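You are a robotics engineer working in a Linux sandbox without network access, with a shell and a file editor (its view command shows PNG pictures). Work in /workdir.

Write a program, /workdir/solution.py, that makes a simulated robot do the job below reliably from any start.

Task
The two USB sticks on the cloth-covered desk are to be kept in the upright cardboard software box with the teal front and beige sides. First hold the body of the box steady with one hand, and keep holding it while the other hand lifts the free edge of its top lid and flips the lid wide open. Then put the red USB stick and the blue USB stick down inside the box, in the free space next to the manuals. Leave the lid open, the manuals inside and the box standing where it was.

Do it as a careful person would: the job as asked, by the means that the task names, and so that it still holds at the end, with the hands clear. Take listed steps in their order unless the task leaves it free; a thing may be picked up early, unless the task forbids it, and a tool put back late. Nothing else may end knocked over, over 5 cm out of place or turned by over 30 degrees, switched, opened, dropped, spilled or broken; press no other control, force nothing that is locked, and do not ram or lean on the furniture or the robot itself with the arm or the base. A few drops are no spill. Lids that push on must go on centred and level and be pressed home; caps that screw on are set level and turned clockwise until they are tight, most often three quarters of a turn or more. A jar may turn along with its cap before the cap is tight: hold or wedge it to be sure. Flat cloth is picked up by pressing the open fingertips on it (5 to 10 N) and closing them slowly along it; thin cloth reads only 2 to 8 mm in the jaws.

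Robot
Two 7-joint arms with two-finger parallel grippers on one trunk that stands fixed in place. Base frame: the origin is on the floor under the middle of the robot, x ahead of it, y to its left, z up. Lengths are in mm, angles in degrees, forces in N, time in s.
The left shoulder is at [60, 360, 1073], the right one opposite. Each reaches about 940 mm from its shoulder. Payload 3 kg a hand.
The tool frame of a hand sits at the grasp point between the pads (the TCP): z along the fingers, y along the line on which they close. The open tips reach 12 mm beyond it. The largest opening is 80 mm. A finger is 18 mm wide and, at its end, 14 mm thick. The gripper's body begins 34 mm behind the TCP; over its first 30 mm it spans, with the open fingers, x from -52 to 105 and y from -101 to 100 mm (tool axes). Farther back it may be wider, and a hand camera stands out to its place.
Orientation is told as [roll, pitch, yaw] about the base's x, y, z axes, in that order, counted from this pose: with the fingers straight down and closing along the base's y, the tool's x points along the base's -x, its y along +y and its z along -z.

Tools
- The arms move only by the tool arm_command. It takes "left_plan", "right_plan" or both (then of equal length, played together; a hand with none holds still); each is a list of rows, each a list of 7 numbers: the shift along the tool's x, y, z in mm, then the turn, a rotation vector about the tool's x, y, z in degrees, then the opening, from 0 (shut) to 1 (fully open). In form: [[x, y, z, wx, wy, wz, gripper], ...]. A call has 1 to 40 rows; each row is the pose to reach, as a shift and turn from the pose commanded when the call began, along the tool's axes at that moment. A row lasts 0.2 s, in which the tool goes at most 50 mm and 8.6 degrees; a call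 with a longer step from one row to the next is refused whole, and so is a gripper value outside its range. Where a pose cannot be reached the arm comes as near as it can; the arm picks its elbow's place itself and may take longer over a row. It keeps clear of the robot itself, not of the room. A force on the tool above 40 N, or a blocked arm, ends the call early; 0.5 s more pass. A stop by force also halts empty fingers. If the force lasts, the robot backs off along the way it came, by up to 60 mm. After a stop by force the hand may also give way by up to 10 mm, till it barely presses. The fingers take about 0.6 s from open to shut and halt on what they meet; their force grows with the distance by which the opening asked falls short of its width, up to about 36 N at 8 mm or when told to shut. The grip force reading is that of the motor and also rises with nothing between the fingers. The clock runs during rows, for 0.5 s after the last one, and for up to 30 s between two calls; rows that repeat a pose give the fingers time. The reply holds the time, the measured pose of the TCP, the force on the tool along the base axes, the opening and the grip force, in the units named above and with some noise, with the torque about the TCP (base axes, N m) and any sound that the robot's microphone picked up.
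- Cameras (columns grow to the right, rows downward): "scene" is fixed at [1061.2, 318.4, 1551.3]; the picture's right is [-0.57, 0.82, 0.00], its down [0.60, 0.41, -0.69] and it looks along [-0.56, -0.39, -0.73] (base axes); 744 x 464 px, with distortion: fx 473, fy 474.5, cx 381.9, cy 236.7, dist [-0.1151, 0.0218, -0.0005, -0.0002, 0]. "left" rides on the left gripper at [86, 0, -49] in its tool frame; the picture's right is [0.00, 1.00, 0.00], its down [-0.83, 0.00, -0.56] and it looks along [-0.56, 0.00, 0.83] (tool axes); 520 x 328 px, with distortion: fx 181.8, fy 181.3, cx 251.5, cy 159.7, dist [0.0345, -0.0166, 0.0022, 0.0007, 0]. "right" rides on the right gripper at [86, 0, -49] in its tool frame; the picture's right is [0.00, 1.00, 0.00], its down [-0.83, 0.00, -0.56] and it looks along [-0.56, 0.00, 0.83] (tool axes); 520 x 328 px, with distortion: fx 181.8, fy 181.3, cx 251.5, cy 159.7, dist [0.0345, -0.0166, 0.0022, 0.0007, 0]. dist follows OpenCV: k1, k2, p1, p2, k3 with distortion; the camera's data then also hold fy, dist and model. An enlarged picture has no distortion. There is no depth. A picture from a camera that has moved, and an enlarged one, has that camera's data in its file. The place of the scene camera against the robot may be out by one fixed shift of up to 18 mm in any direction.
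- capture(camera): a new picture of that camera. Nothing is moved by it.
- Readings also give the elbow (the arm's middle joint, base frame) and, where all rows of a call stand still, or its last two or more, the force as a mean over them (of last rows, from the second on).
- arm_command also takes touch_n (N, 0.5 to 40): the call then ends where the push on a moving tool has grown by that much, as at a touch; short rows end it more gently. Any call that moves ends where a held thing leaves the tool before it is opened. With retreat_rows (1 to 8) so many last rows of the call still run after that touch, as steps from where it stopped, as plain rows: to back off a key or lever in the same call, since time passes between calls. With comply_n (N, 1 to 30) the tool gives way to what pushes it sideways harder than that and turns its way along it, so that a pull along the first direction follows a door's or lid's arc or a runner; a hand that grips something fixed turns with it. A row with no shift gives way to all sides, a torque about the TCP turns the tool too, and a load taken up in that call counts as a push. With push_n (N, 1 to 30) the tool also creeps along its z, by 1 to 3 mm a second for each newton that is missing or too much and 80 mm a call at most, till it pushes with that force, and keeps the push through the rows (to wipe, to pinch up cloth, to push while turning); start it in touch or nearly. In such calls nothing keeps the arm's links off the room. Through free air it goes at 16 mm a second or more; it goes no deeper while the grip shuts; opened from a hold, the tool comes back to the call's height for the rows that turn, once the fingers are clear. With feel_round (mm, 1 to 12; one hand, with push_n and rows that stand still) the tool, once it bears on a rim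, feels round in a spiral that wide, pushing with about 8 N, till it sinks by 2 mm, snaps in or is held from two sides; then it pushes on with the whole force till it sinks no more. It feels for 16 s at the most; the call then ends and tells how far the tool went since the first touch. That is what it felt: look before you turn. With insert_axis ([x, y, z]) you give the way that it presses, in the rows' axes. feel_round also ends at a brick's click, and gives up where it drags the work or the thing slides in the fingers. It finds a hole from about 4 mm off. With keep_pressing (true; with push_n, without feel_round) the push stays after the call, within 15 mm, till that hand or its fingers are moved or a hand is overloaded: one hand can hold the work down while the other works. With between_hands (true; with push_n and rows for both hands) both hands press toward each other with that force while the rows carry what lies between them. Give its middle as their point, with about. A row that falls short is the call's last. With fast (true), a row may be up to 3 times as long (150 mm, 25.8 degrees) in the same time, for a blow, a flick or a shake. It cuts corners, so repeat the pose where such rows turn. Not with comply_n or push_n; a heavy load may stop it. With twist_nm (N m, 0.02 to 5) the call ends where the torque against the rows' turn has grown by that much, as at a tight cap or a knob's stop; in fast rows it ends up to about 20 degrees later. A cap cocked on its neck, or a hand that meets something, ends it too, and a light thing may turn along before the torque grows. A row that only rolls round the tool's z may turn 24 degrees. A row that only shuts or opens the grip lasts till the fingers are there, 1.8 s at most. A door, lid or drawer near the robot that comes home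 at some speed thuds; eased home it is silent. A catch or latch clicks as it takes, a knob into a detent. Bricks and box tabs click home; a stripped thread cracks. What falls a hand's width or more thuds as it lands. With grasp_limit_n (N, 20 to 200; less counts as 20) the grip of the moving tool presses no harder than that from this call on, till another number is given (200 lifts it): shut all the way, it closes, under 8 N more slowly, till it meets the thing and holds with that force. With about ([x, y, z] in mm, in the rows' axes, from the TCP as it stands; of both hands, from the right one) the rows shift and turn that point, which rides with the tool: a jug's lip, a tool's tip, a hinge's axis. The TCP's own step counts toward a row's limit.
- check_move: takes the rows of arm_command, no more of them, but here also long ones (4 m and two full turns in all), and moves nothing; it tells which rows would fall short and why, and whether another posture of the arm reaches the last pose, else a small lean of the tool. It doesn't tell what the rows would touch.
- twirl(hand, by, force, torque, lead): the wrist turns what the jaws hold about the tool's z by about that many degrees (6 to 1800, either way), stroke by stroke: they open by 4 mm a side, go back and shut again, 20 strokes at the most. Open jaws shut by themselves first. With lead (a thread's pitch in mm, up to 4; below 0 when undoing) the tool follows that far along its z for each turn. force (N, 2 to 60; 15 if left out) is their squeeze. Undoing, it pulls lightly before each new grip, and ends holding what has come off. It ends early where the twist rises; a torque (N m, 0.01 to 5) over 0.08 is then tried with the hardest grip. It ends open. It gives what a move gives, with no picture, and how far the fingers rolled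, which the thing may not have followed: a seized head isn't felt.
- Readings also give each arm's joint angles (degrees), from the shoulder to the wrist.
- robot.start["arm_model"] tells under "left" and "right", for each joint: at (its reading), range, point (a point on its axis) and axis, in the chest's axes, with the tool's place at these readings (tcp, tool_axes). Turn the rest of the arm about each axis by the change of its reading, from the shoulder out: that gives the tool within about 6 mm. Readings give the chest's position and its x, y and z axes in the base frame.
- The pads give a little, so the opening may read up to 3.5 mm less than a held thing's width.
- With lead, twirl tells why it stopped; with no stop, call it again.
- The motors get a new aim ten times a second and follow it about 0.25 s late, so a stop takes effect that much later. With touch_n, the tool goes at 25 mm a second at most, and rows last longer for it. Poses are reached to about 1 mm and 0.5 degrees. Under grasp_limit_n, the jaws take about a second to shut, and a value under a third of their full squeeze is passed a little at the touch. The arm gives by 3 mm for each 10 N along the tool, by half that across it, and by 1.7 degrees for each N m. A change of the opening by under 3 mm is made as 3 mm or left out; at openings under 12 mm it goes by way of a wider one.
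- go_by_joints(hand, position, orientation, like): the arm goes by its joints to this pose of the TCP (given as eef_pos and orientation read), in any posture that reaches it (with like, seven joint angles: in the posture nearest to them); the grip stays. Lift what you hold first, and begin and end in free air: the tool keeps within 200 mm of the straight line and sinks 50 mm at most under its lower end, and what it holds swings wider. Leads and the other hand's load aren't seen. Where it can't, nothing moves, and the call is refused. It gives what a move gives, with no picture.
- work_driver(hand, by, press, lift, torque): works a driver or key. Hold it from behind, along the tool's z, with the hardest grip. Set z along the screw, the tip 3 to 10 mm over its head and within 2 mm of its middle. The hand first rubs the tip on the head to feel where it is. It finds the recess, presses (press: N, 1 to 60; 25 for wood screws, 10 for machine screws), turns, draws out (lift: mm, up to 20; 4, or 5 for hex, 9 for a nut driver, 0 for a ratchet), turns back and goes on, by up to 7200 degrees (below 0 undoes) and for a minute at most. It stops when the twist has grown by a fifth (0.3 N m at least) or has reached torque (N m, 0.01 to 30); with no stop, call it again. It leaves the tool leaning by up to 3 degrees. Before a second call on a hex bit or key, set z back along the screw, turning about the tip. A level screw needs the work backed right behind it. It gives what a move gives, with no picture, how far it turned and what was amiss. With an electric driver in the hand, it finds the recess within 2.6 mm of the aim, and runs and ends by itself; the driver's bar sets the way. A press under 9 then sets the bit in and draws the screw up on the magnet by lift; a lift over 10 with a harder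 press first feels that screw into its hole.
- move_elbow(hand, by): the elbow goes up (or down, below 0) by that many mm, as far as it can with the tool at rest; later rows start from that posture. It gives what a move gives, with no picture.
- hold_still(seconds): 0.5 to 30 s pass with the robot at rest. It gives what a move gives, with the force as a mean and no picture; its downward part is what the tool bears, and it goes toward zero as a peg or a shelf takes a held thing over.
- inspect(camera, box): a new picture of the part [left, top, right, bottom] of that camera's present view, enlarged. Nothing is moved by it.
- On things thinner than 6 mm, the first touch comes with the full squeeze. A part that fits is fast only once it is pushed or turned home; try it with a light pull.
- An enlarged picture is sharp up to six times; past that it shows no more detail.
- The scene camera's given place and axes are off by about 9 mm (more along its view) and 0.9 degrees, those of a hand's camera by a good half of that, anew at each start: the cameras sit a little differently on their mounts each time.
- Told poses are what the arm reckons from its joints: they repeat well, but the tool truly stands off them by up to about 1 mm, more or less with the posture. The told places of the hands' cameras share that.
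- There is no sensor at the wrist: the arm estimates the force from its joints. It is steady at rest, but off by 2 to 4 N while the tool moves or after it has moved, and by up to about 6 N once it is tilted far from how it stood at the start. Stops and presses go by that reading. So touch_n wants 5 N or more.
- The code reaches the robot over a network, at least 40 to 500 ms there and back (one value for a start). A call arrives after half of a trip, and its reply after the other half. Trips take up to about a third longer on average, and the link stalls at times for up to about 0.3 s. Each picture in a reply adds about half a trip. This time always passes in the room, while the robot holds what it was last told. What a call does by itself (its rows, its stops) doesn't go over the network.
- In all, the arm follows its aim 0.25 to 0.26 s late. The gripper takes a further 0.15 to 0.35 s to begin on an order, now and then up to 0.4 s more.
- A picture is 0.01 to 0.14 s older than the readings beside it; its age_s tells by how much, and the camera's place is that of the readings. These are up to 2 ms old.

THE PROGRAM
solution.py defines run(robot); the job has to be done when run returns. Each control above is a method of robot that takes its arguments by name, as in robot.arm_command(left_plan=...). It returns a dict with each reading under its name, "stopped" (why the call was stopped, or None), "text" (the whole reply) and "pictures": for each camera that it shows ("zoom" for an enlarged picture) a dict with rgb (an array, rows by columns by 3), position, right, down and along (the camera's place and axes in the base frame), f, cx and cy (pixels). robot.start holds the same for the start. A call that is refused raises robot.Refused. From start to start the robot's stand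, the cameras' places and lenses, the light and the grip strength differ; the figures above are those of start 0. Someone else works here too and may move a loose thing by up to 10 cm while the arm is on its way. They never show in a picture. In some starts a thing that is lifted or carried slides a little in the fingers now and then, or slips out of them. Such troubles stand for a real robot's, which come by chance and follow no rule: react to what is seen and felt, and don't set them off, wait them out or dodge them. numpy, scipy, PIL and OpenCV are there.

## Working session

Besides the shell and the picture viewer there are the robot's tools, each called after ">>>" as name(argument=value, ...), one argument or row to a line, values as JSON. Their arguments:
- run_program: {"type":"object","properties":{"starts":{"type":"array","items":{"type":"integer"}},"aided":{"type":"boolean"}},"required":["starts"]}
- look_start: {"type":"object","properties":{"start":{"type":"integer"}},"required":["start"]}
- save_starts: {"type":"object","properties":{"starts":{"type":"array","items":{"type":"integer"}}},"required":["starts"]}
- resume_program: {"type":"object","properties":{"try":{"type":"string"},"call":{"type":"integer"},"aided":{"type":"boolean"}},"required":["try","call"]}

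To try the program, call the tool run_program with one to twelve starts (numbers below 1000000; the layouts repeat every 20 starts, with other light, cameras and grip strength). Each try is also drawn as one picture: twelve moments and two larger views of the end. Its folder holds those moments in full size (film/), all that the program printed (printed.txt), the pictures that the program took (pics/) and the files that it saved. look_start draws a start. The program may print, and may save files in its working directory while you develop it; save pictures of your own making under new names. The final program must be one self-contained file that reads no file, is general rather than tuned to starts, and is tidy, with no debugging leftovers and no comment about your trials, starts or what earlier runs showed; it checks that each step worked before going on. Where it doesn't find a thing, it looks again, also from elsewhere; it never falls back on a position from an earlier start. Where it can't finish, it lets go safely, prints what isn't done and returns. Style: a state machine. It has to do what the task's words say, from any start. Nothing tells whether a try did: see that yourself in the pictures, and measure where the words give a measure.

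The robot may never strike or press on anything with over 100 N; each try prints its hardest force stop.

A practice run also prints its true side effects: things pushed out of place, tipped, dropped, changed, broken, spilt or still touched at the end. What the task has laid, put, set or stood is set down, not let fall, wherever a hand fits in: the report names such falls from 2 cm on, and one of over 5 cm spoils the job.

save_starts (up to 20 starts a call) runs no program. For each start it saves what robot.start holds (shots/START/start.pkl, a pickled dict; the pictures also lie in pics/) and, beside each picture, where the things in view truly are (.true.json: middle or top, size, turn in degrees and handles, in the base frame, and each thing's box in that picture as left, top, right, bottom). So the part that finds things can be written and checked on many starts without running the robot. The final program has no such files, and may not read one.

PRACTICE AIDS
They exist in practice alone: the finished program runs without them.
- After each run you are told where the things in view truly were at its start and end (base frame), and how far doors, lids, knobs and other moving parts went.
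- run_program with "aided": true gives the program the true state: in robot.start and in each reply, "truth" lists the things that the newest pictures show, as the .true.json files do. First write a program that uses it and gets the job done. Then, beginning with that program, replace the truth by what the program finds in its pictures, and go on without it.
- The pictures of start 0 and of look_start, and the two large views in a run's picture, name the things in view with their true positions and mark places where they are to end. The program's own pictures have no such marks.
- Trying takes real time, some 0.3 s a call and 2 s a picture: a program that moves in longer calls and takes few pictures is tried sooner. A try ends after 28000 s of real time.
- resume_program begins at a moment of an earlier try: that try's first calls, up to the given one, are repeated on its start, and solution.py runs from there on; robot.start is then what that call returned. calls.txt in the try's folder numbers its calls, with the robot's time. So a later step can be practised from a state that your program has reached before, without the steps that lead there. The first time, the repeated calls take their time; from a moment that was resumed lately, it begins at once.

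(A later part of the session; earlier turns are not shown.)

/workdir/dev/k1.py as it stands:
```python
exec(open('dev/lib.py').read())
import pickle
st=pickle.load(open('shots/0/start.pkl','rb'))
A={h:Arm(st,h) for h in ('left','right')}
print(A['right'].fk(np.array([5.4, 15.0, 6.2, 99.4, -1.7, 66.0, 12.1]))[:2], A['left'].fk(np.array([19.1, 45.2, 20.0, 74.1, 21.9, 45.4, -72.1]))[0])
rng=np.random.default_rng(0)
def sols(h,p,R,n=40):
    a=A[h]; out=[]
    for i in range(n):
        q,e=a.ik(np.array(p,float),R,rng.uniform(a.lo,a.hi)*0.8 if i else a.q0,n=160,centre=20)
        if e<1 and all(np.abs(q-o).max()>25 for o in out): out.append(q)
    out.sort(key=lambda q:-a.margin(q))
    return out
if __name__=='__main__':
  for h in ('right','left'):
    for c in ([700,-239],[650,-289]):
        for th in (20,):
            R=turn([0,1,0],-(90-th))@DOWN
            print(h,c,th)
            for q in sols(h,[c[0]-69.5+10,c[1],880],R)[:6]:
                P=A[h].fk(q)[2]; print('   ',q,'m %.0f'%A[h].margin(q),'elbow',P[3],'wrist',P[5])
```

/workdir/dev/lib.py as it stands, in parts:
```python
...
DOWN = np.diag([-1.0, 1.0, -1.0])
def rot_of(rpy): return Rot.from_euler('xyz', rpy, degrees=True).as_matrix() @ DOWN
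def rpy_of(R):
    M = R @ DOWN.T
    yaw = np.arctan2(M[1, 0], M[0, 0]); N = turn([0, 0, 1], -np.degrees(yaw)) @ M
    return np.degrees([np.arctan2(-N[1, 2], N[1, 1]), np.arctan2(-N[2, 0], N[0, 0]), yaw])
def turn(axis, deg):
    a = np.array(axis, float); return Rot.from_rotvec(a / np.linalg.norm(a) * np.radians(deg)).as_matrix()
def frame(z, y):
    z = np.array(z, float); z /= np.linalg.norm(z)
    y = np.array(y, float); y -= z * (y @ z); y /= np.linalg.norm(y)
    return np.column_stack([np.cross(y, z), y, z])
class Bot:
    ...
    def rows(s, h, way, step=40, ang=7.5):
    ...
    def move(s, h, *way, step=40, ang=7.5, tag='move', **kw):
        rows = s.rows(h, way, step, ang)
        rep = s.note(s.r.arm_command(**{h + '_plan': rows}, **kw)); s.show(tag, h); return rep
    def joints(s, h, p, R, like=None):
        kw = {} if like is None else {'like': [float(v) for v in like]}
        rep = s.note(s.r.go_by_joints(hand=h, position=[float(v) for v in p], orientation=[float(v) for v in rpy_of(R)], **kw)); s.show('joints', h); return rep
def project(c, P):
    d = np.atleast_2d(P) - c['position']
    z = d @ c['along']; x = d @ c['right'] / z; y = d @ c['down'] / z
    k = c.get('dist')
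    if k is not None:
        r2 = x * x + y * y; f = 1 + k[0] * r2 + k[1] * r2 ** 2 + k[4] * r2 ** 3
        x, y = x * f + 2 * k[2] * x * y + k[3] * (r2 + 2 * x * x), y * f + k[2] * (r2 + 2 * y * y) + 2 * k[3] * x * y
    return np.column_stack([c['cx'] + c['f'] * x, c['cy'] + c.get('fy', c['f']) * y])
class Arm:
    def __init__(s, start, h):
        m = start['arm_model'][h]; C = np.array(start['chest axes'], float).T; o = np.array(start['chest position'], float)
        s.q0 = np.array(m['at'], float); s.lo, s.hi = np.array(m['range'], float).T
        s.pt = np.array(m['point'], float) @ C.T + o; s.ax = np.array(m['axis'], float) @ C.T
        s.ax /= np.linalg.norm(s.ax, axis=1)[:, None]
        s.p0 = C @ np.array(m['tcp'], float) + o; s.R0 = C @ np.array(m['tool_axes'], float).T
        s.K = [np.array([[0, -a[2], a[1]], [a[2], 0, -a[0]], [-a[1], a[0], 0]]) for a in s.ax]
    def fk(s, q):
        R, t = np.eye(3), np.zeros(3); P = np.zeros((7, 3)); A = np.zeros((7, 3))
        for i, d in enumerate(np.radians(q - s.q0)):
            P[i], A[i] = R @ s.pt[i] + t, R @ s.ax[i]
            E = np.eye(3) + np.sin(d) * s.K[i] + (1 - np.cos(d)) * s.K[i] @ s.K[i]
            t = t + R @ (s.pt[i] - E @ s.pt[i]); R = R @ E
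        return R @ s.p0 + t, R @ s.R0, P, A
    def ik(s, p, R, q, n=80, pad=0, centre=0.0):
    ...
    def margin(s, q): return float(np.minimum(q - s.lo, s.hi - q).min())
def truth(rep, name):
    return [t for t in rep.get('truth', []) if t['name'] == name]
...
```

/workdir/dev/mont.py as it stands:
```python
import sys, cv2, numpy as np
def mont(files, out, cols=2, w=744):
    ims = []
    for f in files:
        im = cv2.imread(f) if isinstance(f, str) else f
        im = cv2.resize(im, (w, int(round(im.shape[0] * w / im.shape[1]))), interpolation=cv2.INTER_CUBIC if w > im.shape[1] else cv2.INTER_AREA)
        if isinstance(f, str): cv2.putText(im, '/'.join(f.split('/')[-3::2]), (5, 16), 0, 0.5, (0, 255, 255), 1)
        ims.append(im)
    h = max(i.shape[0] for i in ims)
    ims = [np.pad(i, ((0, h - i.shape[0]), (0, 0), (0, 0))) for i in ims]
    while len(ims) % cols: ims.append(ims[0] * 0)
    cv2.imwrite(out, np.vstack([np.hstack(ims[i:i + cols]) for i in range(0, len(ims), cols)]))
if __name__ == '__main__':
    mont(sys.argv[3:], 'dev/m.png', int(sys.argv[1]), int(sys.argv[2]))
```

View /workdir/dev/m.png

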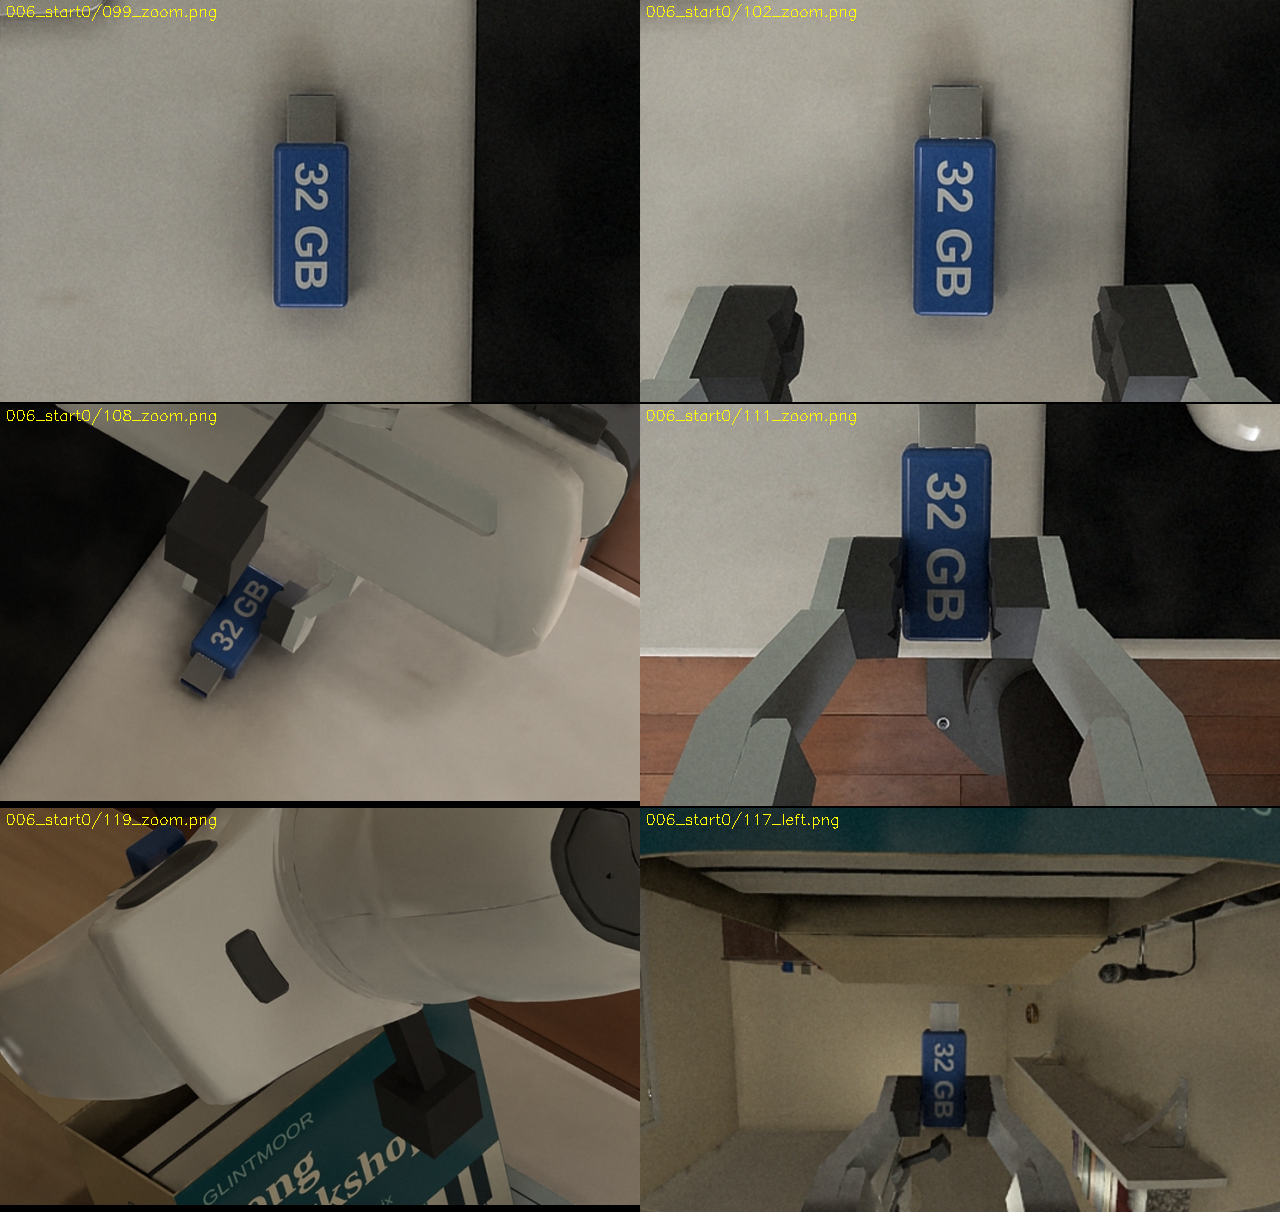

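>>> resume_program(
  try="006_start0",
  call=96,
  aided=true,
)

```text
start 0: the program ran to its end; ended at 141 s after 13 calls; force stops 0; side effects: none; picture: runs/007_start0/film.png
truly, at the start (base frame, mm): software box middle [700.0, -239.0, 868.0], turned 180.0 degrees; software box lid middle [700.0, -239.0, 937.0], turned to -0.0 degrees (shut 0.0, open 170.0); usb stick middle [865.0, 0.0, 755.0], turned -90.0 degrees; usb stick middle [625.0, 180.0, 755.0], turned -90.0 degrees; handbook cover middle [711.0, -220.0, 799.0], turned to -0.0 degrees (shut 0.0, open 175.0); handbook middle [710.0, -220.0, 787.0], turned -91.0 degrees; left mouse button middle [710.0, 74.0, 774.0], slid to -0.0 (shut 0.0, open 1.0)
truly, at the end (base frame, mm): software box middle [700.0, -238.0, 868.0], turned 180.0 degrees; software box lid middle [700.0, -294.0, 947.0], turned to 160.8 degrees (shut 0.0, open 170.0); usb stick middle [865.0, 0.0, 755.0], turned -90.0 degrees; usb stick middle [700.0, -255.0, 831.0], turned 1.0 degrees; manual middle [700.0, -237.0, 867.0], turned 180.0 degrees; manual middle [700.0, -220.0, 867.0], turned 179.0 degrees; handbook cover middle [711.0, -220.0, 799.0], turned to -0.0 degrees (shut 0.0, open 175.0); handbook middle [710.0, -220.0, 787.0], turned -91.0 degrees; course book middle [710.0, -221.0, 762.0], turned -91.0 degrees; right mouse button middle [713.0, 44.0, 774.0], slid to -0.0 (shut 0.0, open 1.0); left mouse button middle [710.0, 74.0, 774.0], slid to -0.0 (shut 0.0, open 1.0); computer mouse middle [677.0, 55.0, 770.0], turned -84.0 degrees; mouse mat middle [663.0, 32.0, 751.0], turned -90.0 degrees; mouse cord middle [844.0, 108.0, 753.0]; headphone plug middle [820.0, -545.0, 793.0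], turned -90.0 degrees; keypad plus key middle [723.0, 248.0, 762.0], slid to -0.0 (shut 0.0, open 2.0)
truly, parts that move: software box lid turns from 0 (shut) to 170 (open) degrees: -0 at the start, -0 to 160.8 on the way, 160.8 at the end; handbook cover turns from 0 (shut) to 175 (open) degrees: -0 at the start, -0 to -0 on the way, -0 at the end; left mouse button slides from 0 (shut) to 1 (open) mm: -0 at the start, -0 to -0 on the way, -0 at the end; right mouse button slides from 0 (shut) to 1 (open) mm: -0 at the start, -0 to -0 on the way, -0 at the end; lid release key slides from 0 (shut) to 2 (open) mm: -0 at the start, -0 to -0 on the way, -0 at the end; mic fader slides from 0 (shut) to 60 (open) mm: 0 at the start, 0 to 0 on the way, 0 at the end; keypad enter key slides from 0 (shut) to 2 (open) mm: -0 at the start, -0 to -0 on the way, -0 at the end; keypad dot key slides from 0 (shut) to 2 (open) mm: -0 at the start, -0 to -0 on the way, -0 at the end
 -244.3, 958.6] [0.0, -59.9, -89.7] F [-1.4, 1.6, 2.1] M [0.16, -0.12, -0.05] open 18.4 16.8 q [23.6, 63.2, 28.4, 56.3, 43.3, 36.4, -90.0]  
move t=133.3 left [699.4, -244.3, 958.5] [0.6, -60.3, -90.7] F [-1.5, 1.6, 1.4] M [0.03, -0.16, -0.04] open 40.5 0.0 q [23.4, 63.5, 28.8, 56.1, 43.4, 36.7, -90.8]  
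time_s: 133.3
left_eef_pos: [699.4, -244.3, 958.5]
left_orientation: [0.6, -60.3, -90.7]
left_contact_force: [-1.5, 1.6, 1.4]
left_mean force: [-1.51, 1.55, 1.47]
left_moment: [0.03, -0.16, -0.04]
left_opening: 40.5
left_gripper_force: 0.0
left_joint angles: [23.4, 63.5, 28.8, 56.1, 43.4, 36.7, -90.8]
left_elbow: [333.0, 198.9, 1149.2]
right_eef_pos: [598.8, -519.2, 1151.0]
right_orientation: [0.0, 0.0, -179.5]
right_contact_force: [0.9, -1.4, -2.3]
right_mean force: [0.93, -1.29, -2.29]
right_moment: [0.11, 0.25, -0.09]
right_opening: 79.9
right_gripper_force: 0.1
right_joint angles: [-13.4, 0.0, -3.0, 106.7, 0.0, 73.4, -196.9]
right_elbow: [139.1, -383.1, 1389.0]
left joints allow a turn about the tool's z of: [140.0, -210.0]
chest position: [-0.1, 0.1, 1073.2]
chest axes: [[1.0, 0.0, 0.0], [0.0, 1.0, 0.0], [0.0, 0.0, 1.0]]
heard: thud
move t=134.6 left [699.1, -214.2, 1018.3] [-0.3, -59.8, -89.7] F [-1.4, 2.6, 1.2] M [-0.02, 0.0, -0.1] open 40.5 0.1 q [18.9, 53.8, 29.4, 65.0, 44.2, 38.3, -89.1]  
[{'name': 'usb stick', 'centre': [865.0, 0.0, 755.0], 'size': [19.0, 10.0, 54.0], 'yaw': -90.0, 'tilt': 90, 'foot_top_z': [750.0, 760.0]}, {'name': 'usb stick', 'centre': [700.0, -255.0, 831.0], 'size': [19.0, 10.0, 54.0], 'yaw': 1.0, 'tilt': 0, 'foot_top_z': [804.0, 858.0]}] [{'name': 'software box', 'centre': [700.0, -238.0, 868.0], 'size': [139.0, 58.0, 137.0], 'yaw': 180.0, 'tilt': 0, 'foot_top_z': [800.0, 937.0]}]
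move t=137.2 left [699.6, 5.5, 1108.4] [-0.4, -59.9, -89.6] F [-1.1, 1.7, 1.2] M [-0.02, -0.19, -0.31] open 40.5 0.1 q [-6.6, 27.1, 31.6, 93.1, 55.0, 53.5, -101.1]  
move t=139.6 right [659.1, -255.5, 1059.8] [0.2, -0.1, -179.6] F [0.7, -2.1, -2.6] M [0.49, 0.11, -0.13] open 79.9 0.1 q [1.1, 11.1, 9.4, 106.0, -2.2, 63.2, -169.0]  
[{'name': 'usb stick', 'centre': [865.0, 0.0, 755.0], 'size': [19.0, 10.0, 54.0], 'yaw': -90.0, 'tilt': 90, 'foot_top_z': [750.0, 760.0]}, {'name': 'usb stick', 'centre': [700.0, -255.0, 831.0], 'size': [19.0, 10.0, 54.0], 'yaw': 1.0, 'tilt': 0, 'foot_top_z': [804.0, 858.0]}] [{'name': 'software box', 'centre': [700.0, -238.0, 868.0], 'size': [139.0, 58.0, 137.0], 'yaw': 180.0, 'tilt': 0, 'foot_top_z': [800.0, 937.0]}]
```

```bash
cd /workdir; python3 - <<'EOF'
import pickle, numpy as np, cv2
ims=[]
for s in range(12):
    d=pickle.load(open(f'shots/{s}/start.pkl','rb'))
    im=d['pictures']['left' if s%2 else 'right']['rgb'][:,:,::-1].copy()
    cv2.putText(im,str(s),(10,30),0,1,(0,255,255),2)
    for x in (176,327): cv2.drawMarker(im,(x,216),(0,0,255),0,8)
    ims.append(im)
cv2.imwrite('dev/m.png',np.vstack([np.hstack(ims[i:i+3]) for i in range(0,12,3)]))
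EOF
```

```text
(no output)
```

View /workdir/dev/m.png

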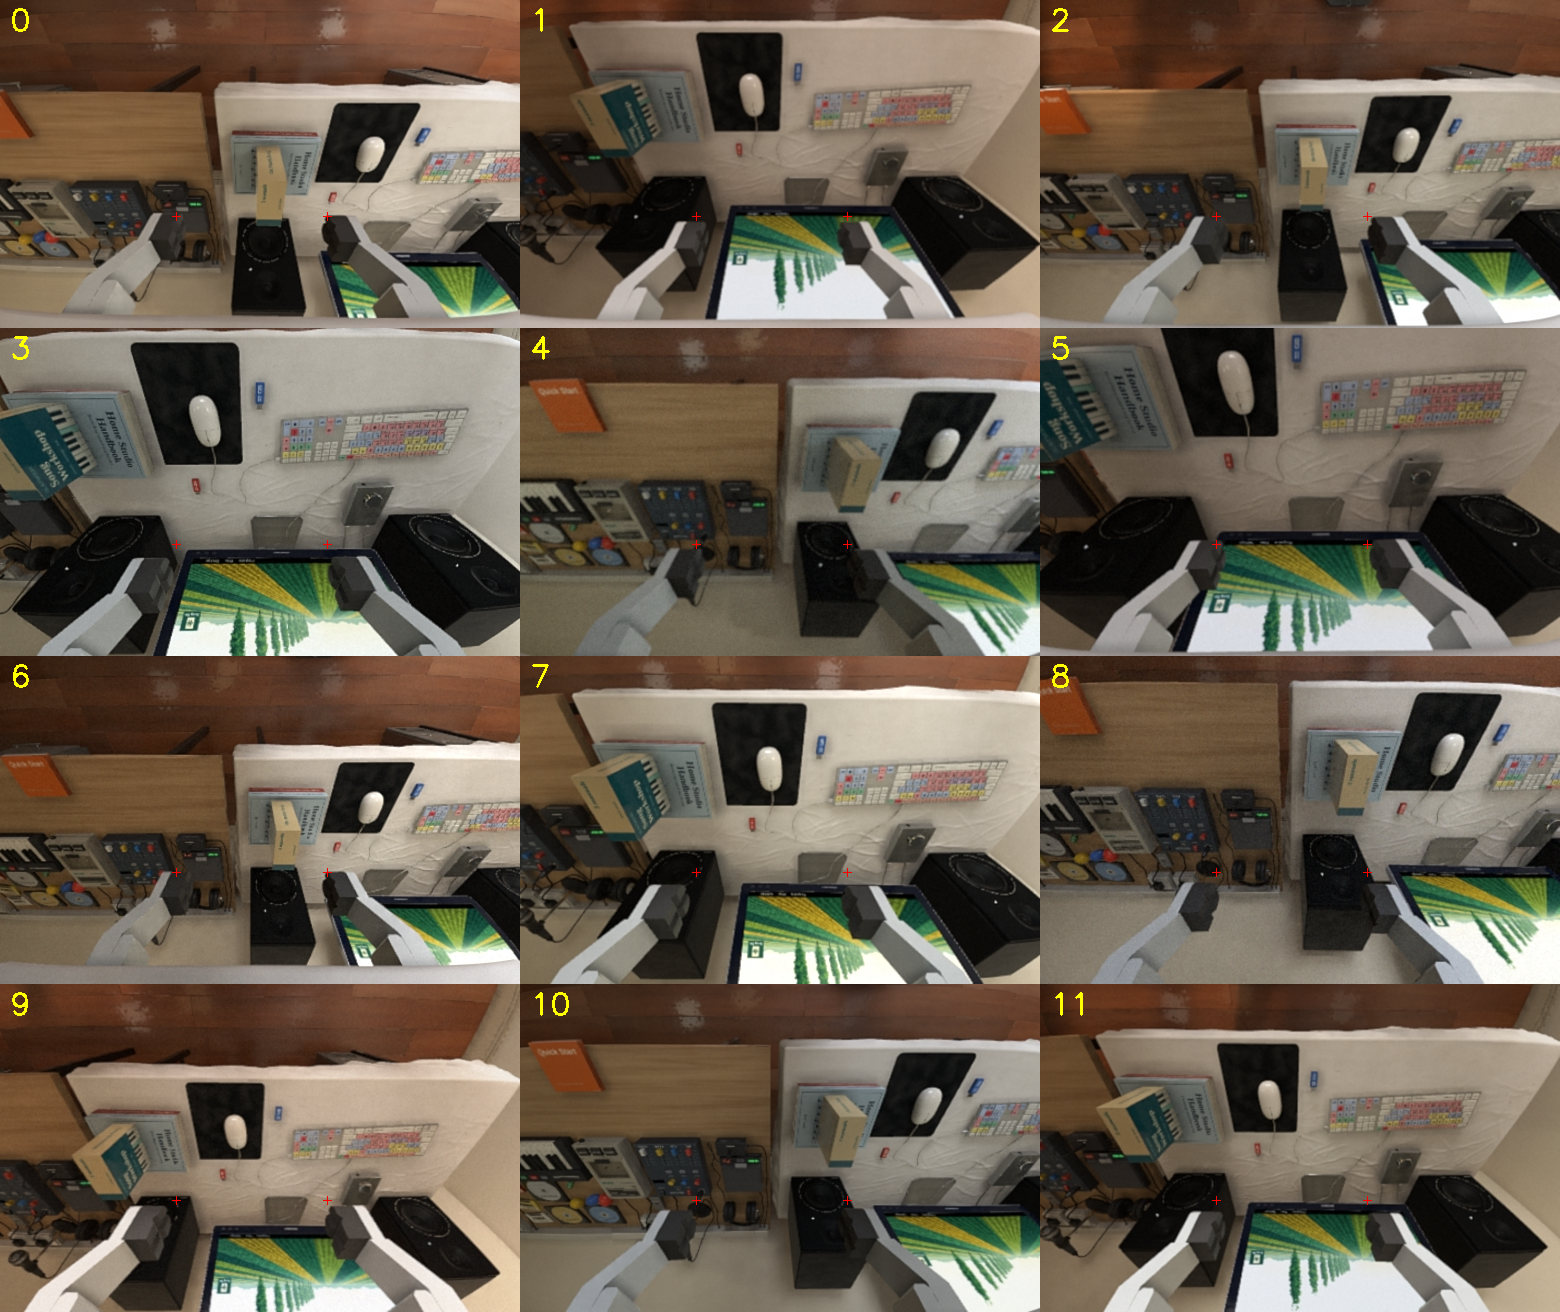

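```bash
cd /workdir; P=runs/007_start0/pics; python3 dev/mont.py 2 640 $(ls $P/*.png | tail -4); cat > dev/k4.py <<'EOF'
exec(open('dev/k1.py').read().split("if __name__")[0])
for h in ('left','right'):
  for c in ([725,-244],[675,-294],[625,-294]):
    for e in (15,25,35):
        R=frame([0,-np.cos(np.radians(e)),-np.sin(np.radians(e))],[1,0,0])
        for q in sols(h,[*c,950],R,n=12)[:1]:
            P=A[h].fk(q)[2]; print(h,c,'e',e,q,'m %.0f'%A[h].margin(q),'elbow',P[3],'wrist',P[5])
EOF
python3 dev/k4.py
```

```text
(array([ 680.1, -239.5, 1066.9]), array([[-1.,  0., -0.],
       [ 0.,  1., -0.],
       [ 0., -0., -1.]])) [ 699.7 -129.   985.9]
left [725, -244] e 15 [  25.4   72.4   25.4   42.9   64.2   44.3 -105.5] m 27 elbow [ 337.2  189.2 1097.5] wrist [ 640.3  -50.2 1026.3]
left [725, -244] e 25 [ 37.1  70.7  -3.   39.4  76.6  50.6 -96.1] m 28 elbow [ 322.   167.  1100.1] wrist [ 637.6  -60.4 1045.9]
left [725, -244] e 35 [ 36.5  74.4  -0.3  30.7  57.4  51.8 -81.6] m 25 elbow [ 322.5  166.  1078.7] wrist [ 638.   -67.1 1058.2]
left [675, -294] e 15 [  28.3   69.4   28.8   49.4   66.5   37.  -108.8] m 30 elbow [ 324.   172.8 1116.5] wrist [ 591.8 -101.5 1031. ]
left [675, -294] e 25 [ 30.1  68.4  26.6  48.6  51.1  35.3 -93.9] m 31 elbow [ 319.2  167.2 1120.9] wrist [ 587.3 -109.  1042.9]
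left [675, -294] e 35 [ 44.1  68.   -4.6  42.1  64.7  45.7 -84.2] m 31 elbow [ 297.2  139.6 1115.2] wrist [ 587.5 -119.4 1061.4]
left [625, -294] e 15 [  22.7   61.6   36.6   67.    72.9   29.7 -120. ] m 37 elbow [ 326.4  195.3 1165.5] wrist [ 548.9 -105.5 1046.1]
left [625, -294] e 25 [  40.9   55.2    6.7   65.6   81.5   37.4 -108.1] m 44 elbow [ 285.2  152.4 1186.4] wrist [ 541.5 -118.  1062.3]
left [625, -294] e 35 [ 50.9  55.5  -9.2  63.4  76.6  41.4 -94.7] m 43 elbow [ 263.6  130.5 1184.9] wrist [ 537.4 -128.6 1074.6]
right [725, -244] e 15 [ 67.1  82.4 -73.9  74.1   1.7  82.3 101.7] m 17 elbow [ 255.9  -99.3 1092. ] wrist [ 638.8  -48.7 1020.9]
right [725, -244] e 25 [ 68.1  79.9 -75.4  77.4  10.3  79.2  98. ] m 19 elbow [ 251.3  -97.6 1108.1] wrist [ 637.8  -61.6 1048.6]
right [725, -244] e 35 [ 68.6  77.  -76.3  80.5  18.3  76.6  94.1] m 22 elbow [ 248.3  -98.3 1125.3] wrist [ 637.2  -78.1 1073.9]
right [675, -294] e 15 [ 77.8  82.  -77.1  96.2   4.7  70.7  99.5] m 17 elbow [ 205.   -68.4 1098.7] wrist [ 588.2  -97.8 1017.6]
right [675, -294] e 25 [ 78.1  79.  -78.3  98.4  12.5  68.4  94.7] m 20 elbow [ 203.4  -69.9 1117.3] wrist [ 587.3 -109.5 1044.1]
right [675, -294] e 35 [ 78.   75.5 -79.1 100.4  20.1  66.7  89.9] m 24 elbow [ 203.6  -73.7 1137.4] wrist [ 587.  -124.3 1068.6]
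right [625, -294] e 15 [ 86.9  82.  -78.3 107.8   6.7  67.9  98.8] m 17 elbow [ 157.4  -49.4 1100.6] wrist [ 538.   -97.6 1016.6]
right [625, -294] e 25 [ 87.2  78.8 -79.8 109.9  14.4  65.8  93.8] m 20 elbow [ 156.5  -51.5 1120.5] wrist [ 537.2 -108.9 1042.9]
right [625, -294] e 35 [ 87.   75.1 -81.1 111.7  21.7  64.2  88.8] m 24 elbow [ 157.4  -55.9 1142. ] wrist [ 537.  -123.4 1067.2]
```

View /workdir/dev/m.png

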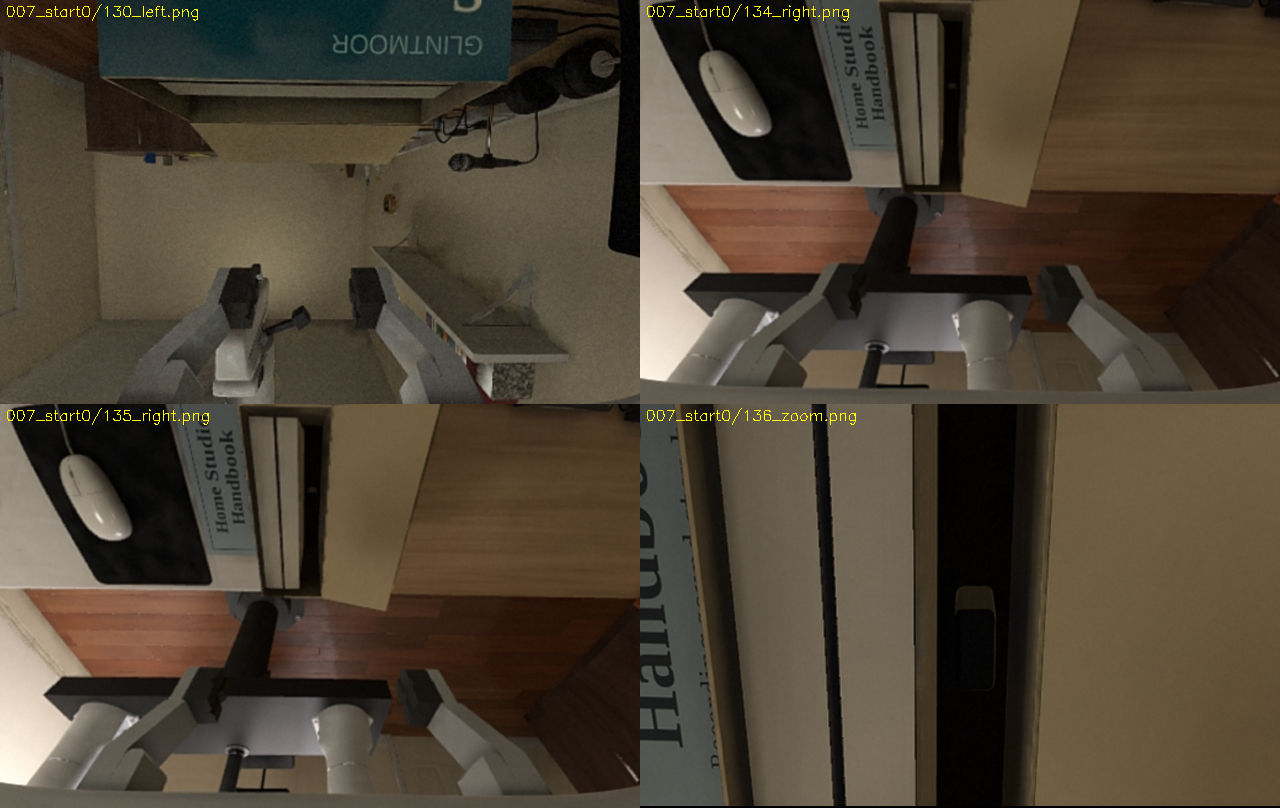

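```bash
cd /workdir; df -h . | tail -1; cat > dev/a1.py <<'EOF'
import pickle
UP = np.array([0, 0, 1.0])
class Hand:
    def __init__(s, link, side):
        s.l, s.side = link, side; s.arm = Arm(link.r.start, side); s.grip = 1.0; s.sync()
        c = link.r.start['pictures'][side]
        s.mount = s.R.T @ (c['position'] - s.p); s.cax = s.R.T @ np.column_stack([c['right'], c['down'], c['along']]); s.lens = c
    def read(s, k): return s.l.last[s.side + '_' + k]
    def pose(s): return np.array(s.read('eef_pos'), float), rot_of(s.read('orientation'))
    def sync(s): s.p, s.R = s.pose()
    def show(s, tag):
        r = s.l.last; h = s.side
        print(tag, 't=%.1f' % r['time_s'], h, np.array(r[h + '_eef_pos']), 'err', s.pose()[0] - s.p, r[h + '_orientation'], 'F', r[h + '_contact_force'], 'open', r[h + '_opening'], r[h + '_gripper_force'], 'q', r[h + '_joint angles'], ('STOP ' + r['stopped']) if r['stopped'] else '', r.get('heard', ''))
    def go(s, *way, step=40, ang=7.5, tag='go', grip=None, wait=0, **kw):
        if grip is not None: s.grip = grip
        p, R = s.p, s.R; rows = []
        for q, Q in way:
            q = np.array(q, float); Q = R if Q is None else Q
            rv = Rot.from_matrix(R.T @ Q).as_rotvec()
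            n = int(max(1, np.ceil(np.linalg.norm(q - p) / step), np.ceil(np.degrees(np.linalg.norm(rv)) / ang)))
            for i in range(1, n + 1):
                Ri = R @ Rot.from_rotvec(rv * i / n).as_matrix()
                rows.append([float(v) for v in (*(s.R.T @ (p + (q - p) * i / n - s.p)), *np.degrees(Rot.from_matrix(s.R.T @ Ri).as_rotvec()), s.grip)])
            p, R = q, Q
        rows += rows[-1:] * wait
        rep = s.l.call('arm_command', **{s.side + '_plan': rows}, **kw)
        s.p, s.R = p, R
        s.show(tag)
        if rep['stopped'] or np.linalg.norm(s.pose()[0] - p) > 5: s.sync()
        return rep
    def swing(s, p, R, seed):
        q, e = s.arm.ik(np.array(p, float), R, seed, centre=20)
        s.l.call('go_by_joints', hand=s.side, position=[float(v) for v in p], orientation=[float(v) for v in rpy_of(R)], like=[float(v) for v in q])
        s.p, s.R = np.array(p, float), R; s.show('swing')
    def cam(s):
        p, R = s.pose(); A = R @ s.cax
        return dict(s.lens, position=p + R @ s.mount, right=A[:, 0], down=A[:, 1], along=A[:, 2])
    def look(s, tag, P=None, half=100):
        if P is None: rep = s.l.call('capture', camera=s.side); c = rep['pictures'][s.side]
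        else:
            u = project(s.cam(), P)[0]; hh = half * 328 / 520
            u = np.clip(u, [half, hh], [520 - half, 328 - hh])
            rep = s.l.call('inspect', camera=s.side, box=[int(u[0] - half), int(u[1] - hh), int(u[0] + half), int(u[1] + hh)]); c = rep['pictures']['zoom']
        s.l.data.append(dict(tag=tag, side=s.side, cam=c, truth=rep.get('truth'), read={k: v for k, v in s.l.last.items() if k not in ('pictures', 'truth', 'arm_model')}))
        return rep
class Link:
    def __init__(s, robot): s.r = robot; s.last = robot.start; s.data = []; s.known = {}; s.see(robot.start)
    def call(s, name, **kw):
        rep = getattr(s.r, name)(**kw)
        if 'left_eef_pos' in rep: s.last = rep
        s.see(rep); return rep
    def see(s, rep):
        st = truth(rep, 'usb stick')
        for t in rep.get('truth', []):
            n = t['name']
            if n == 'usb stick':
                if 'red' not in s.known or 'blue' not in s.known: n = 'red' if t['centre'][0] == max(u['centre'][0] for u in st) else 'blue'
                else:
                    d = lambda u, k: np.linalg.norm(np.subtract(u['centre'], s.known[k]['centre']))
                    if len(st) == 2:
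                        first = d(st[0], 'red') + d(st[1], 'blue') < d(st[0], 'blue') + d(st[1], 'red')
                        n = 'red' if (t is st[0]) == first else 'blue'
                    else: n = s.cur if d(t, 'red' if s.cur == 'blue' else 'blue') > 3 else ('red' if s.cur == 'blue' else 'blue')
            elif n == 'manual': n = 'manual%d' % t['size'][1]
            if n in s.known and (np.abs(np.subtract(t['centre'], s.known[n]['centre'])).max() > 2.5):
                print('      CHANGE', n, s.known[n]['centre'], '->', {k: t.get(k) for k in ('centre', 'yaw', 'tilt', 'now') if k in t})
            s.known[n] = t
    cur = 'red'
def run(robot):
    l = Link(robot)
    try: job(l)
    finally: pickle.dump(dict(start=robot.start, data=l.data), open('data.pkl', 'wb'))
def job(l):
    L, Rr = Hand(l, 'left'), Hand(l, 'right')
    box = lambda: np.array(l.known['software box']['centre']) + [0, 0, 69]
    L.look('fingers', L.p + L.R @ [0, 0, -5], 125); Rr.look('fingers', Rr.p + Rr.R @ [0, 0, -5], 125)
    F = DOWN @ turn([0, 0, 1], 180)
    top = box()
    Rr.swing(top + [0, -10, 150], F, [5, 18, 6, 92, -2, 70, -168])
    Rr.look('box_top_full'); top = box(); Rr.look('box_top', top - [0, 0, 20], 110)
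    H = turn([0, 1, 0], -90) @ F
    hold = lambda: box() + [-69.5 + 20, 0, -75]
    L.swing(hold() + [-110, 40, 130], H, [72, 66, -27, 69, -95, 53, -39])
    L.look('box_side_full'); L.look('box_side', box() - [40, 0, 50], 130)
    L.go((hold() + [-70, 0, 10], H)); L.look('box_near')
    L.go((hold(), H), step=15, touch_n=8)
    L.go((L.p, H), grip=0.0, wait=7, grasp_limit_n=20, tag='grip')
    L.look('held'); Rr.look('box_held', box() - [0, 0, 20], 110)
    top = box(); hinge = top + [-5, -29, 0]
    R = turn([1, 0, 0], 5) @ F
    def at(phi, r, z): return hinge + r * np.array([0, np.cos(np.radians(phi)), np.sin(np.radians(phi))]) - R @ [0, -40, z]
    Rr.go((at(0, 64, 4) + [0, 0, 30], R)); Rr.go((at(0, 64, 4), R), step=10); Rr.look('edge')
    Rr.go((at(0, 54, 4), R), step=1, touch_n=5, tag='touch'); L.show('   ')
    r = Rr.p[1] - at(0, 0, 4)[1]; print('radius', r)
    Rr.go(*[(at(p, r, 4), R) for p in (3, 6, 10, 15, 20, 25, 30, 35, 40)], step=2); L.show('   ')
    Rr.look('lid40'); L.look('lid40')
    Rr.go(*[(at(p, 48, 12), R) for p in range(50, 165, 8)], step=8)
    Rr.go((Rr.p + [0, 0, 50], R), (top + [-20, -18, 130], F))
    Rr.look('open_full'); Rr.look('open', top + [0, -28, 0], 120)
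    L.go((L.p, H), grip=1.0, wait=4)
    L.go((L.p + [-80, 0, 0], H), (L.p + [-100, 100, 130], H))
    Rr.look('open_free', top + [0, -28, 0], 120)
    for name, t, dx in (('red', 32, 20), ('blue', 22, -25)):
        l.cur = name
        Rr.go((top + [-60, -250, 200], F))
        for attempt in range(3):
            def grasp():
                k = l.known[name]; a = np.radians(k['yaw'] + 90); d = np.array([np.cos(a), np.sin(a), 0]); d *= np.sign(d[0])
                G = turn([0, 0, 1], np.degrees(np.arctan2(d[1], d[0]))) @ turn([1, 0, 0], -6 if name == 'red' else 0) @ turn([0, 1, 0], -t) @ F
                return np.array(k['centre']) - 18 * d + [0, 0, 11], G
            g, G = grasp()
            L.swing(g + [-70, 20, 160], G, [20, 65, 5, 66, -48, 26, -119])
            L.look(name + '_far'); g, G = grasp()
            L.go((g + [-25, 0, 60], G), grip=0.6); L.look(name + '_near', g + [18, 0, -8], 110); g, G = grasp()
            L.go((g + [0, 0, 20], G)); L.look(name + '_low', g + [18, 0, -8], 110); g, G = grasp()
            L.go((g + [0, 0, -4], G), touch_n=6, step=10)
            L.go((L.p + [0, 0, 1.5], G)); L.go((L.p, G), grip=0.0, wait=6, grasp_limit_n=200, tag='grip')
            inhand = lambda: L.p + L.R @ [15, 0, 15]
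            def rel(tag):
                L.look(name + tag, inhand(), 110); p, R = L.pose(); k = l.known[name]
                print('      in hand', R.T @ (np.array(k['centre']) - p), k['yaw'], k['tilt'])
            rel('_grip')
            L.go((L.p + [-50, 0, 90], G), step=25); rel('_lift')
            if L.read('opening') < 8: L.go((L.p, G), grip=1.0, wait=3); continue
            D = frame([0, -np.cos(np.radians(t)), -np.sin(np.radians(t))], [1, 0, 0])
            top = box(); aim = top + [dx, -17 + 10, 0]
            L.go((top + [dx, 170, 40], G)); rel('_carry')
            if L.read('opening') < 8: L.go((L.p, G), grip=1.0, wait=3); continue
            L.swing(top + [dx, 100, 90], D, [28, 69, 28, 49, 66, 37, -105]); rel('_turned')
            if L.read('opening') < 8: L.go((L.p, D), grip=1.0, wait=3); continue
            L.go((aim + [0, 0, 75], D)); rel('_over')
            if L.read('opening') < 8: L.go((L.p, D), grip=1.0, wait=3); continue
            aim[1] += top[1] - 17 - l.known[name]['centre'][1]
            L.go((aim + [0, 0, 60], D)); L.go((aim + [0, 0, 18], D), step=10, touch_n=6); rel('_in')
            L.go((L.p, D), grip=0.5, wait=6, tag='release')
            L.go((L.p + [0, 30, 50], D), (top + [0, 260, 120], D))
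            break
        Rr.go((top + [-60, -17, 130], F)); Rr.look(name + '_check', top + [0, -17, -110], 44); Rr.look(name + '_check_full')
EOF
cat dev/lib.py dev/a1.py > solution.py
```

```text
/dev/vda        252G  1.5G   80G   2% /
```

>>> run_program(
  starts=[1,3],
  aided=true,
)

```text
start 1: the program crashed; ended at 6 s after 6 calls; force stops 0; side effects: none; picture: runs/008_start1/film.png
truly, at the start (base frame, mm): software box middle [650.0, -289.0, 868.0], turned 180.0 degrees; software box lid middle [650.0, -289.0, 937.0], turned to -0.0 degrees (shut 0.0, open 170.0); usb stick middle [815.0, -50.0, 755.0], turned -90.0 degrees; usb stick middle [575.0, 130.0, 755.0], turned -90.0 degrees
truly, at the end (base frame, mm): software box middle [650.0, -289.0, 868.0], turned 180.0 degrees; software box lid middle [650.0, -289.0, 937.0], turned to -0.0 degrees (shut 0.0, open 170.0); usb stick middle [815.0, -50.0, 755.0], turned -90.0 degrees; usb stick middle [575.0, 130.0, 755.0], turned -90.0 degrees; handbook cover middle [661.0, -270.0, 799.0], turned to -0.0 degrees (shut 0.0, open 175.0); handbook middle [660.0, -270.0, 787.0], turned -91.0 degrees; course book middle [660.0, -271.0, 762.0], turned -91.0 degrees; headphone plug middle [770.0, -595.0, 793.0], turned -90.0 degrees; right mouse button middle [663.0, -6.0, 774.0], slid to -0.0 (shut 0.0, open 1.0); mouse mat middle [613.0, -18.0, 751.0], turned -90.0 degrees; computer mouse middle [627.0, 5.0, 770.0], turned -84.0 degrees; lid release key middle [821.0, -568.0, 780.0], slid to -0.0 (shut 0.0, open 2.0); left mouse button middle [660.0, 24.0, 774.0], slid to -0.0 (shut 0.0, open 1.0)
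truly, parts that move: software box lid turns from 0 (shut) to 170 (open) degrees: -0 at the start, -0 to -0 on the way, -0 at the end; handbook cover turns from 0 (shut) to 175 (open) degrees: -0 at the start, -0 to -0 on the way, -0 at the end; course book cover turns from 0 (shut) to 175 (open) degrees: -0 at the start, -0 to -0 on the way, -0 at the end; right mouse button slides from 0 (shut) to 1 (open) mm: -0 at the start, -0 to -0 on the way, -0 at the end; lid release key slides from 0 (shut) to 2 (open) mm: -0 at the start, -0 to -0 on the way, -0 at the end; left mouse button slides from 0 (shut) to 1 (open) mm: -0 at the start, -0 to -0 on the way, -0 at the end
swing t=5.0 right [ 650.3 -299.  1087.5] err [0.3 0.  0.5] [0.2, -0.1, -179.8] F [1.0, 0.0, 0.8] open 80.0 0.0 q [-3.3, 7.3, 9.7, 107.0, -1.6, 65.9, -173.3]  
Traceback (most recent call last):
  File "solution.py", line 159, in run
    try: job(l)
         ~~~^^^
  File "solution.py", line 171, in job
    L.swing(hold() + [-110, 40, 130], H, [72, 66, -27, 69, -95, 53, -39])
    ~~~~~~~^^^^^^^^^^^^^^^^^^^^^^^^^^^^^^^^^^^^^^^^^^^^^^^^^^^^^^^^^^^^^^
  File "solution.py", line 121, in swing
    s.l.call('go_by_joints', hand=s.side, position=[float(v) for v in p], orientation=[float(v) for v in rpy_of(R)], like=[float(v) for v in q])
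    ~~~~~~~~^^^^^^^^^^^^^^^^^^^^^^^^^^^^^^^^^^^^^^^^^^^^^^^^^^^^^^^^^^^^^^^^^^^^^^^^^^^^^^^^^^^^^^^^^^^^^^^^^^^^^^^^^^^^^^^^^^^^^^^^^^^^^^^^^^^^
  File "solution.py", line 137, in call
    rep = getattr(s.r, name)(**kw)
Refused: it found no way there; nothing moved

start 3: the program ran to its end; ended at 119 s after 98 calls; force stops 0; side effects: none; picture: runs/008_start3/film.png
truly, at the start (base frame, mm): software box middle [700.0, -239.0, 868.0], turned 180.0 degrees; software box lid middle [700.0, -239.0, 937.0], turned to -0.0 degrees (shut 0.0, open 170.0); usb stick middle [865.0, 0.0, 755.0], turned -90.0 degrees; usb stick middle [625.0, 180.0, 755.0], turned -90.0 degrees; left mouse button middle [710.0, 74.0, 774.0], slid to -0.0 (shut 0.0, open 1.0); handbook cover middle [711.0, -220.0, 799.0], turned to -0.0 degrees (shut 0.0, open 175.0); computer mouse middle [677.0, 55.0, 770.0], turned -84.0 degrees; right mouse button middle [713.0, 44.0, 774.0], slid to -0.0 (shut 0.0, open 1.0); handbook middle [710.0, -220.0, 787.0], turned -91.0 degrees; keypad enter key middle [695.0, 247.0, 759.0], slid to -0.0 (shut 0.0, open 2.0); keypad plus key middle [723.0, 248.0, 762.0], slid to -0.0 (shut 0.0, open 2.0); keypad dot key middle [684.0, 265.0, 759.0], slid to -0.0 (shut 0.0, open 2.0); keypad minus key middle [742.0, 249.0, 764.0], slid to -0.0 (shut 0.0, open 2.0); keypad three key middle [703.0, 266.0, 760.0], slid to -0.0 (shut 0.0, open 2.0); keypad six key middle [722.0, 267.0, 762.0], slid to -0.0 (shut 0.0, open 2.0); keypad star key middle [760.0, 250.0, 765.0], slid to -0.0 (shut 0.0, open 2.0)
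truly, at the end (base frame, mm): software box middle [700.0, -239.0, 868.0], turned -180.0 degrees; software box lid middle [700.0, -296.0, 946.0], turned to 163.6 degrees (shut 0.0, open 170.0); usb stick middle [841.0, -59.0, 755.0], turned -81.0 degrees; usb stick middle [675.0, -256.0, 831.0], turned 0.0 degrees; manual middle [700.0, -239.0, 867.0], turned -180.0 degrees; manual middle [700.0, -223.0, 867.0], turned -180.0 degrees; handbook cover middle [711.0, -220.0, 799.0], turned to -0.0 degrees (shut 0.0, open 175.0); right mouse button middle [713.0, 44.0, 774.0], slid to -0.0 (shut 0.0, open 1.0); scroll wheel middle [714.0, 59.0, 775.0], turned to -0.0 degrees (shut 0.0, open 360.0); left mouse button middle [710.0, 74.0, 774.0], slid to -0.0 (shut 0.0, open 1.0); handbook middle [710.0, -220.0, 787.0], turned -91.0 degrees; computer mouse middle [677.0, 55.0, 770.0], turned -84.0 degrees; mouse mat middle [663.0, 32.0, 751.0], turned -90.0 degrees; course book middle [710.0, -221.0, 762.0], turned -91.0 degrees; mouse cord middle [844.0, 108.0, 753.0]; keypad plus key middle [723.0, 248.0, 762.0], slid to -0.0 (shut 0.0, open 2.0)
truly, parts that move: software box lid turns from 0 (shut) to 170 (open) degrees: -0 at the start, -0 to 163.6 on the way, 163.6 at the end; left mouse button slides from 0 (shut) to 1 (open) mm: -0 at the start, -0 to -0 on the way, -0 at the end; handbook cover turns from 0 (shut) to 175 (open) degrees: -0 at the start, -0 to -0 on the way, -0 at the end; right mouse button slides from 0 (shut) to 1 (open) mm: -0 at the start, -0 to -0 on the way, -0 at the end; keypad enter key slides from 0 (shut) to 2 (open) mm: -0 at the start, -0 to -0 on the way, -0 at the end; keypad plus key slides from 0 (shut) to 2 (open) mm: -0 at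 the start, -0 to -0 on the way, -0 at the end; keypad dot key slides from 0 (shut) to 2 (open) mm: -0 at the start, -0 to -0 on the way, -0 at the end; keypad minus key slides from 0 (shut) to 2 (open) mm: -0 at the start, -0 to -0 on the way, -0 at the end
8] F [1.0, -1.3, 0.6] open 18.0 33.9 q [16.7, 36.0, -5.7, 122.1, -73.4, 1.4, -94.0]  
      in hand [12.6  0.  17.2] -90.0 90
      CHANGE blue [625.0, 180.0, 755.0] -> {'centre': [575.0, 181.0, 845.0], 'yaw': -90.0, 'tilt': 90}
go t=98.8 left [556.8 180.6 856.5] err [0.8 0.5 0.1] [0.1, 22.0, -179.9] F [-0.4, -1.5, -0.3] open 18.0 33.9 q [9.5, 16.7, 4.1, 138.4, -61.1, 6.9, -106.9]  
      in hand [12.6 -0.4 17.5] -90.0 90
      CHANGE blue [575.0, 181.0, 845.0] -> {'centre': [694.0, -69.0, 965.0], 'yaw': -90.0, 'tilt': 90}
go t=101.1 left [675.8 -68.8 976.4] err [ 0.8  0.2 -0.6] [0.1, 22.0, -179.8] F [0.7, -0.2, 1.5] open 18.0 34.4 q [19.5, 35.0, 21.1, 89.8, -36.4, 44.1, -120.9]  
      in hand [12.6  0.2 17.4] -90.0 90
      CHANGE blue [694.0, -69.0, 965.0] -> {'centre': [675.0, -153.0, 1008.0], 'yaw': 0.0, 'tilt': 5}
swing t=104.5 left [ 675.2 -139.4 1027.3] err [ 0.2 -0.4  0.3] [0.3, -68.1, -90.1] F [0.8, 0.0, -0.5] open 18.0 34.0 q [7.0, 41.3, 33.2, 86.6, 67.0, 39.6, -111.9]  
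      in hand [12.8 -0.3 19.8] 0.0 5
      CHANGE blue [675.0, -153.0, 1008.0] -> {'centre': [675.0, -258.0, 993.0], 'yaw': 0.0, 'tilt': 5}
go t=106.6 left [ 675.5 -244.7 1012. ] err [0.5 1.3 0. ] [0.2, -68.0, -90.1] F [-1.1, 0.1, 0.5] open 18.0 34.0 q [20.8, 54.4, 30.5, 66.9, 59.4, 35.1, -102.0]  
      in hand [12.6 -0.5 19.4] 0.0 5
      CHANGE blue [675.0, -258.0, 993.0] -> {'centre': [675.0, -257.0, 977.0], 'yaw': 0.0, 'tilt': 5}
go t=108.4 left [ 674.9 -243.7  996.3] err [-0.1  0.3 -0.7] [0.2, -68.0, -90.0] F [-0.2, 1.5, 2.1] open 18.0 33.8 q [20.5, 55.5, 31.0, 67.2, 59.9, 34.5, -103.7]  
      CHANGE blue [675.0, -257.0, 977.0] -> {'centre': [675.0, -258.0, 936.0], 'yaw': 0.0, 'tilt': 5}
go t=110.7 left [ 674.7 -244.3  955.1] err [-0.3 -0.3  0.1] [0.2, -68.1, -90.0] F [0.1, 0.6, 1.0] open 18.0 33.7 q [20.4, 59.7, 31.9, 66.0, 60.6, 33.5, -107.4]  
      in hand [12.6  0.2 19.8] 0.0 5
      CHANGE blue [675.0, -258.0, 936.0] -> {'centre': [675.0, -256.0, 831.0], 'yaw': 0.0, 'tilt': 9}
release t=113.2 left [ 674.7 -244.2  955. ] err [-0.3 -0.2  0. ] [0.2, -68.0, -90.1] F [0.3, 0.5, 0.9] open 40.1 0.0 q [20.4, 59.7, 31.9, 66.0, 60.5, 33.5, -107.3]  thud
go t=115.6 left [ 699.5   20.8 1057.1] err [-0.5 -0.2  0.1] [0.2, -68.0, -90.1] F [-0.6, -0.9, 0.7] open 40.1 0.0 q [-8.9, 30.6, 31.2, 96.9, 66.4, 54.7, -115.1]  
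go t=118.3 right [ 639.6 -256.7 1066.6] err [-0.4 -0.7 -0.4] [0.0, 0.1, -179.8] F [-2.3, -2.1, -1.4] open 79.9 0.1 q [-13.1, 7.8, 24.3, 110.1, -3.6, 62.7, -167.6]
```

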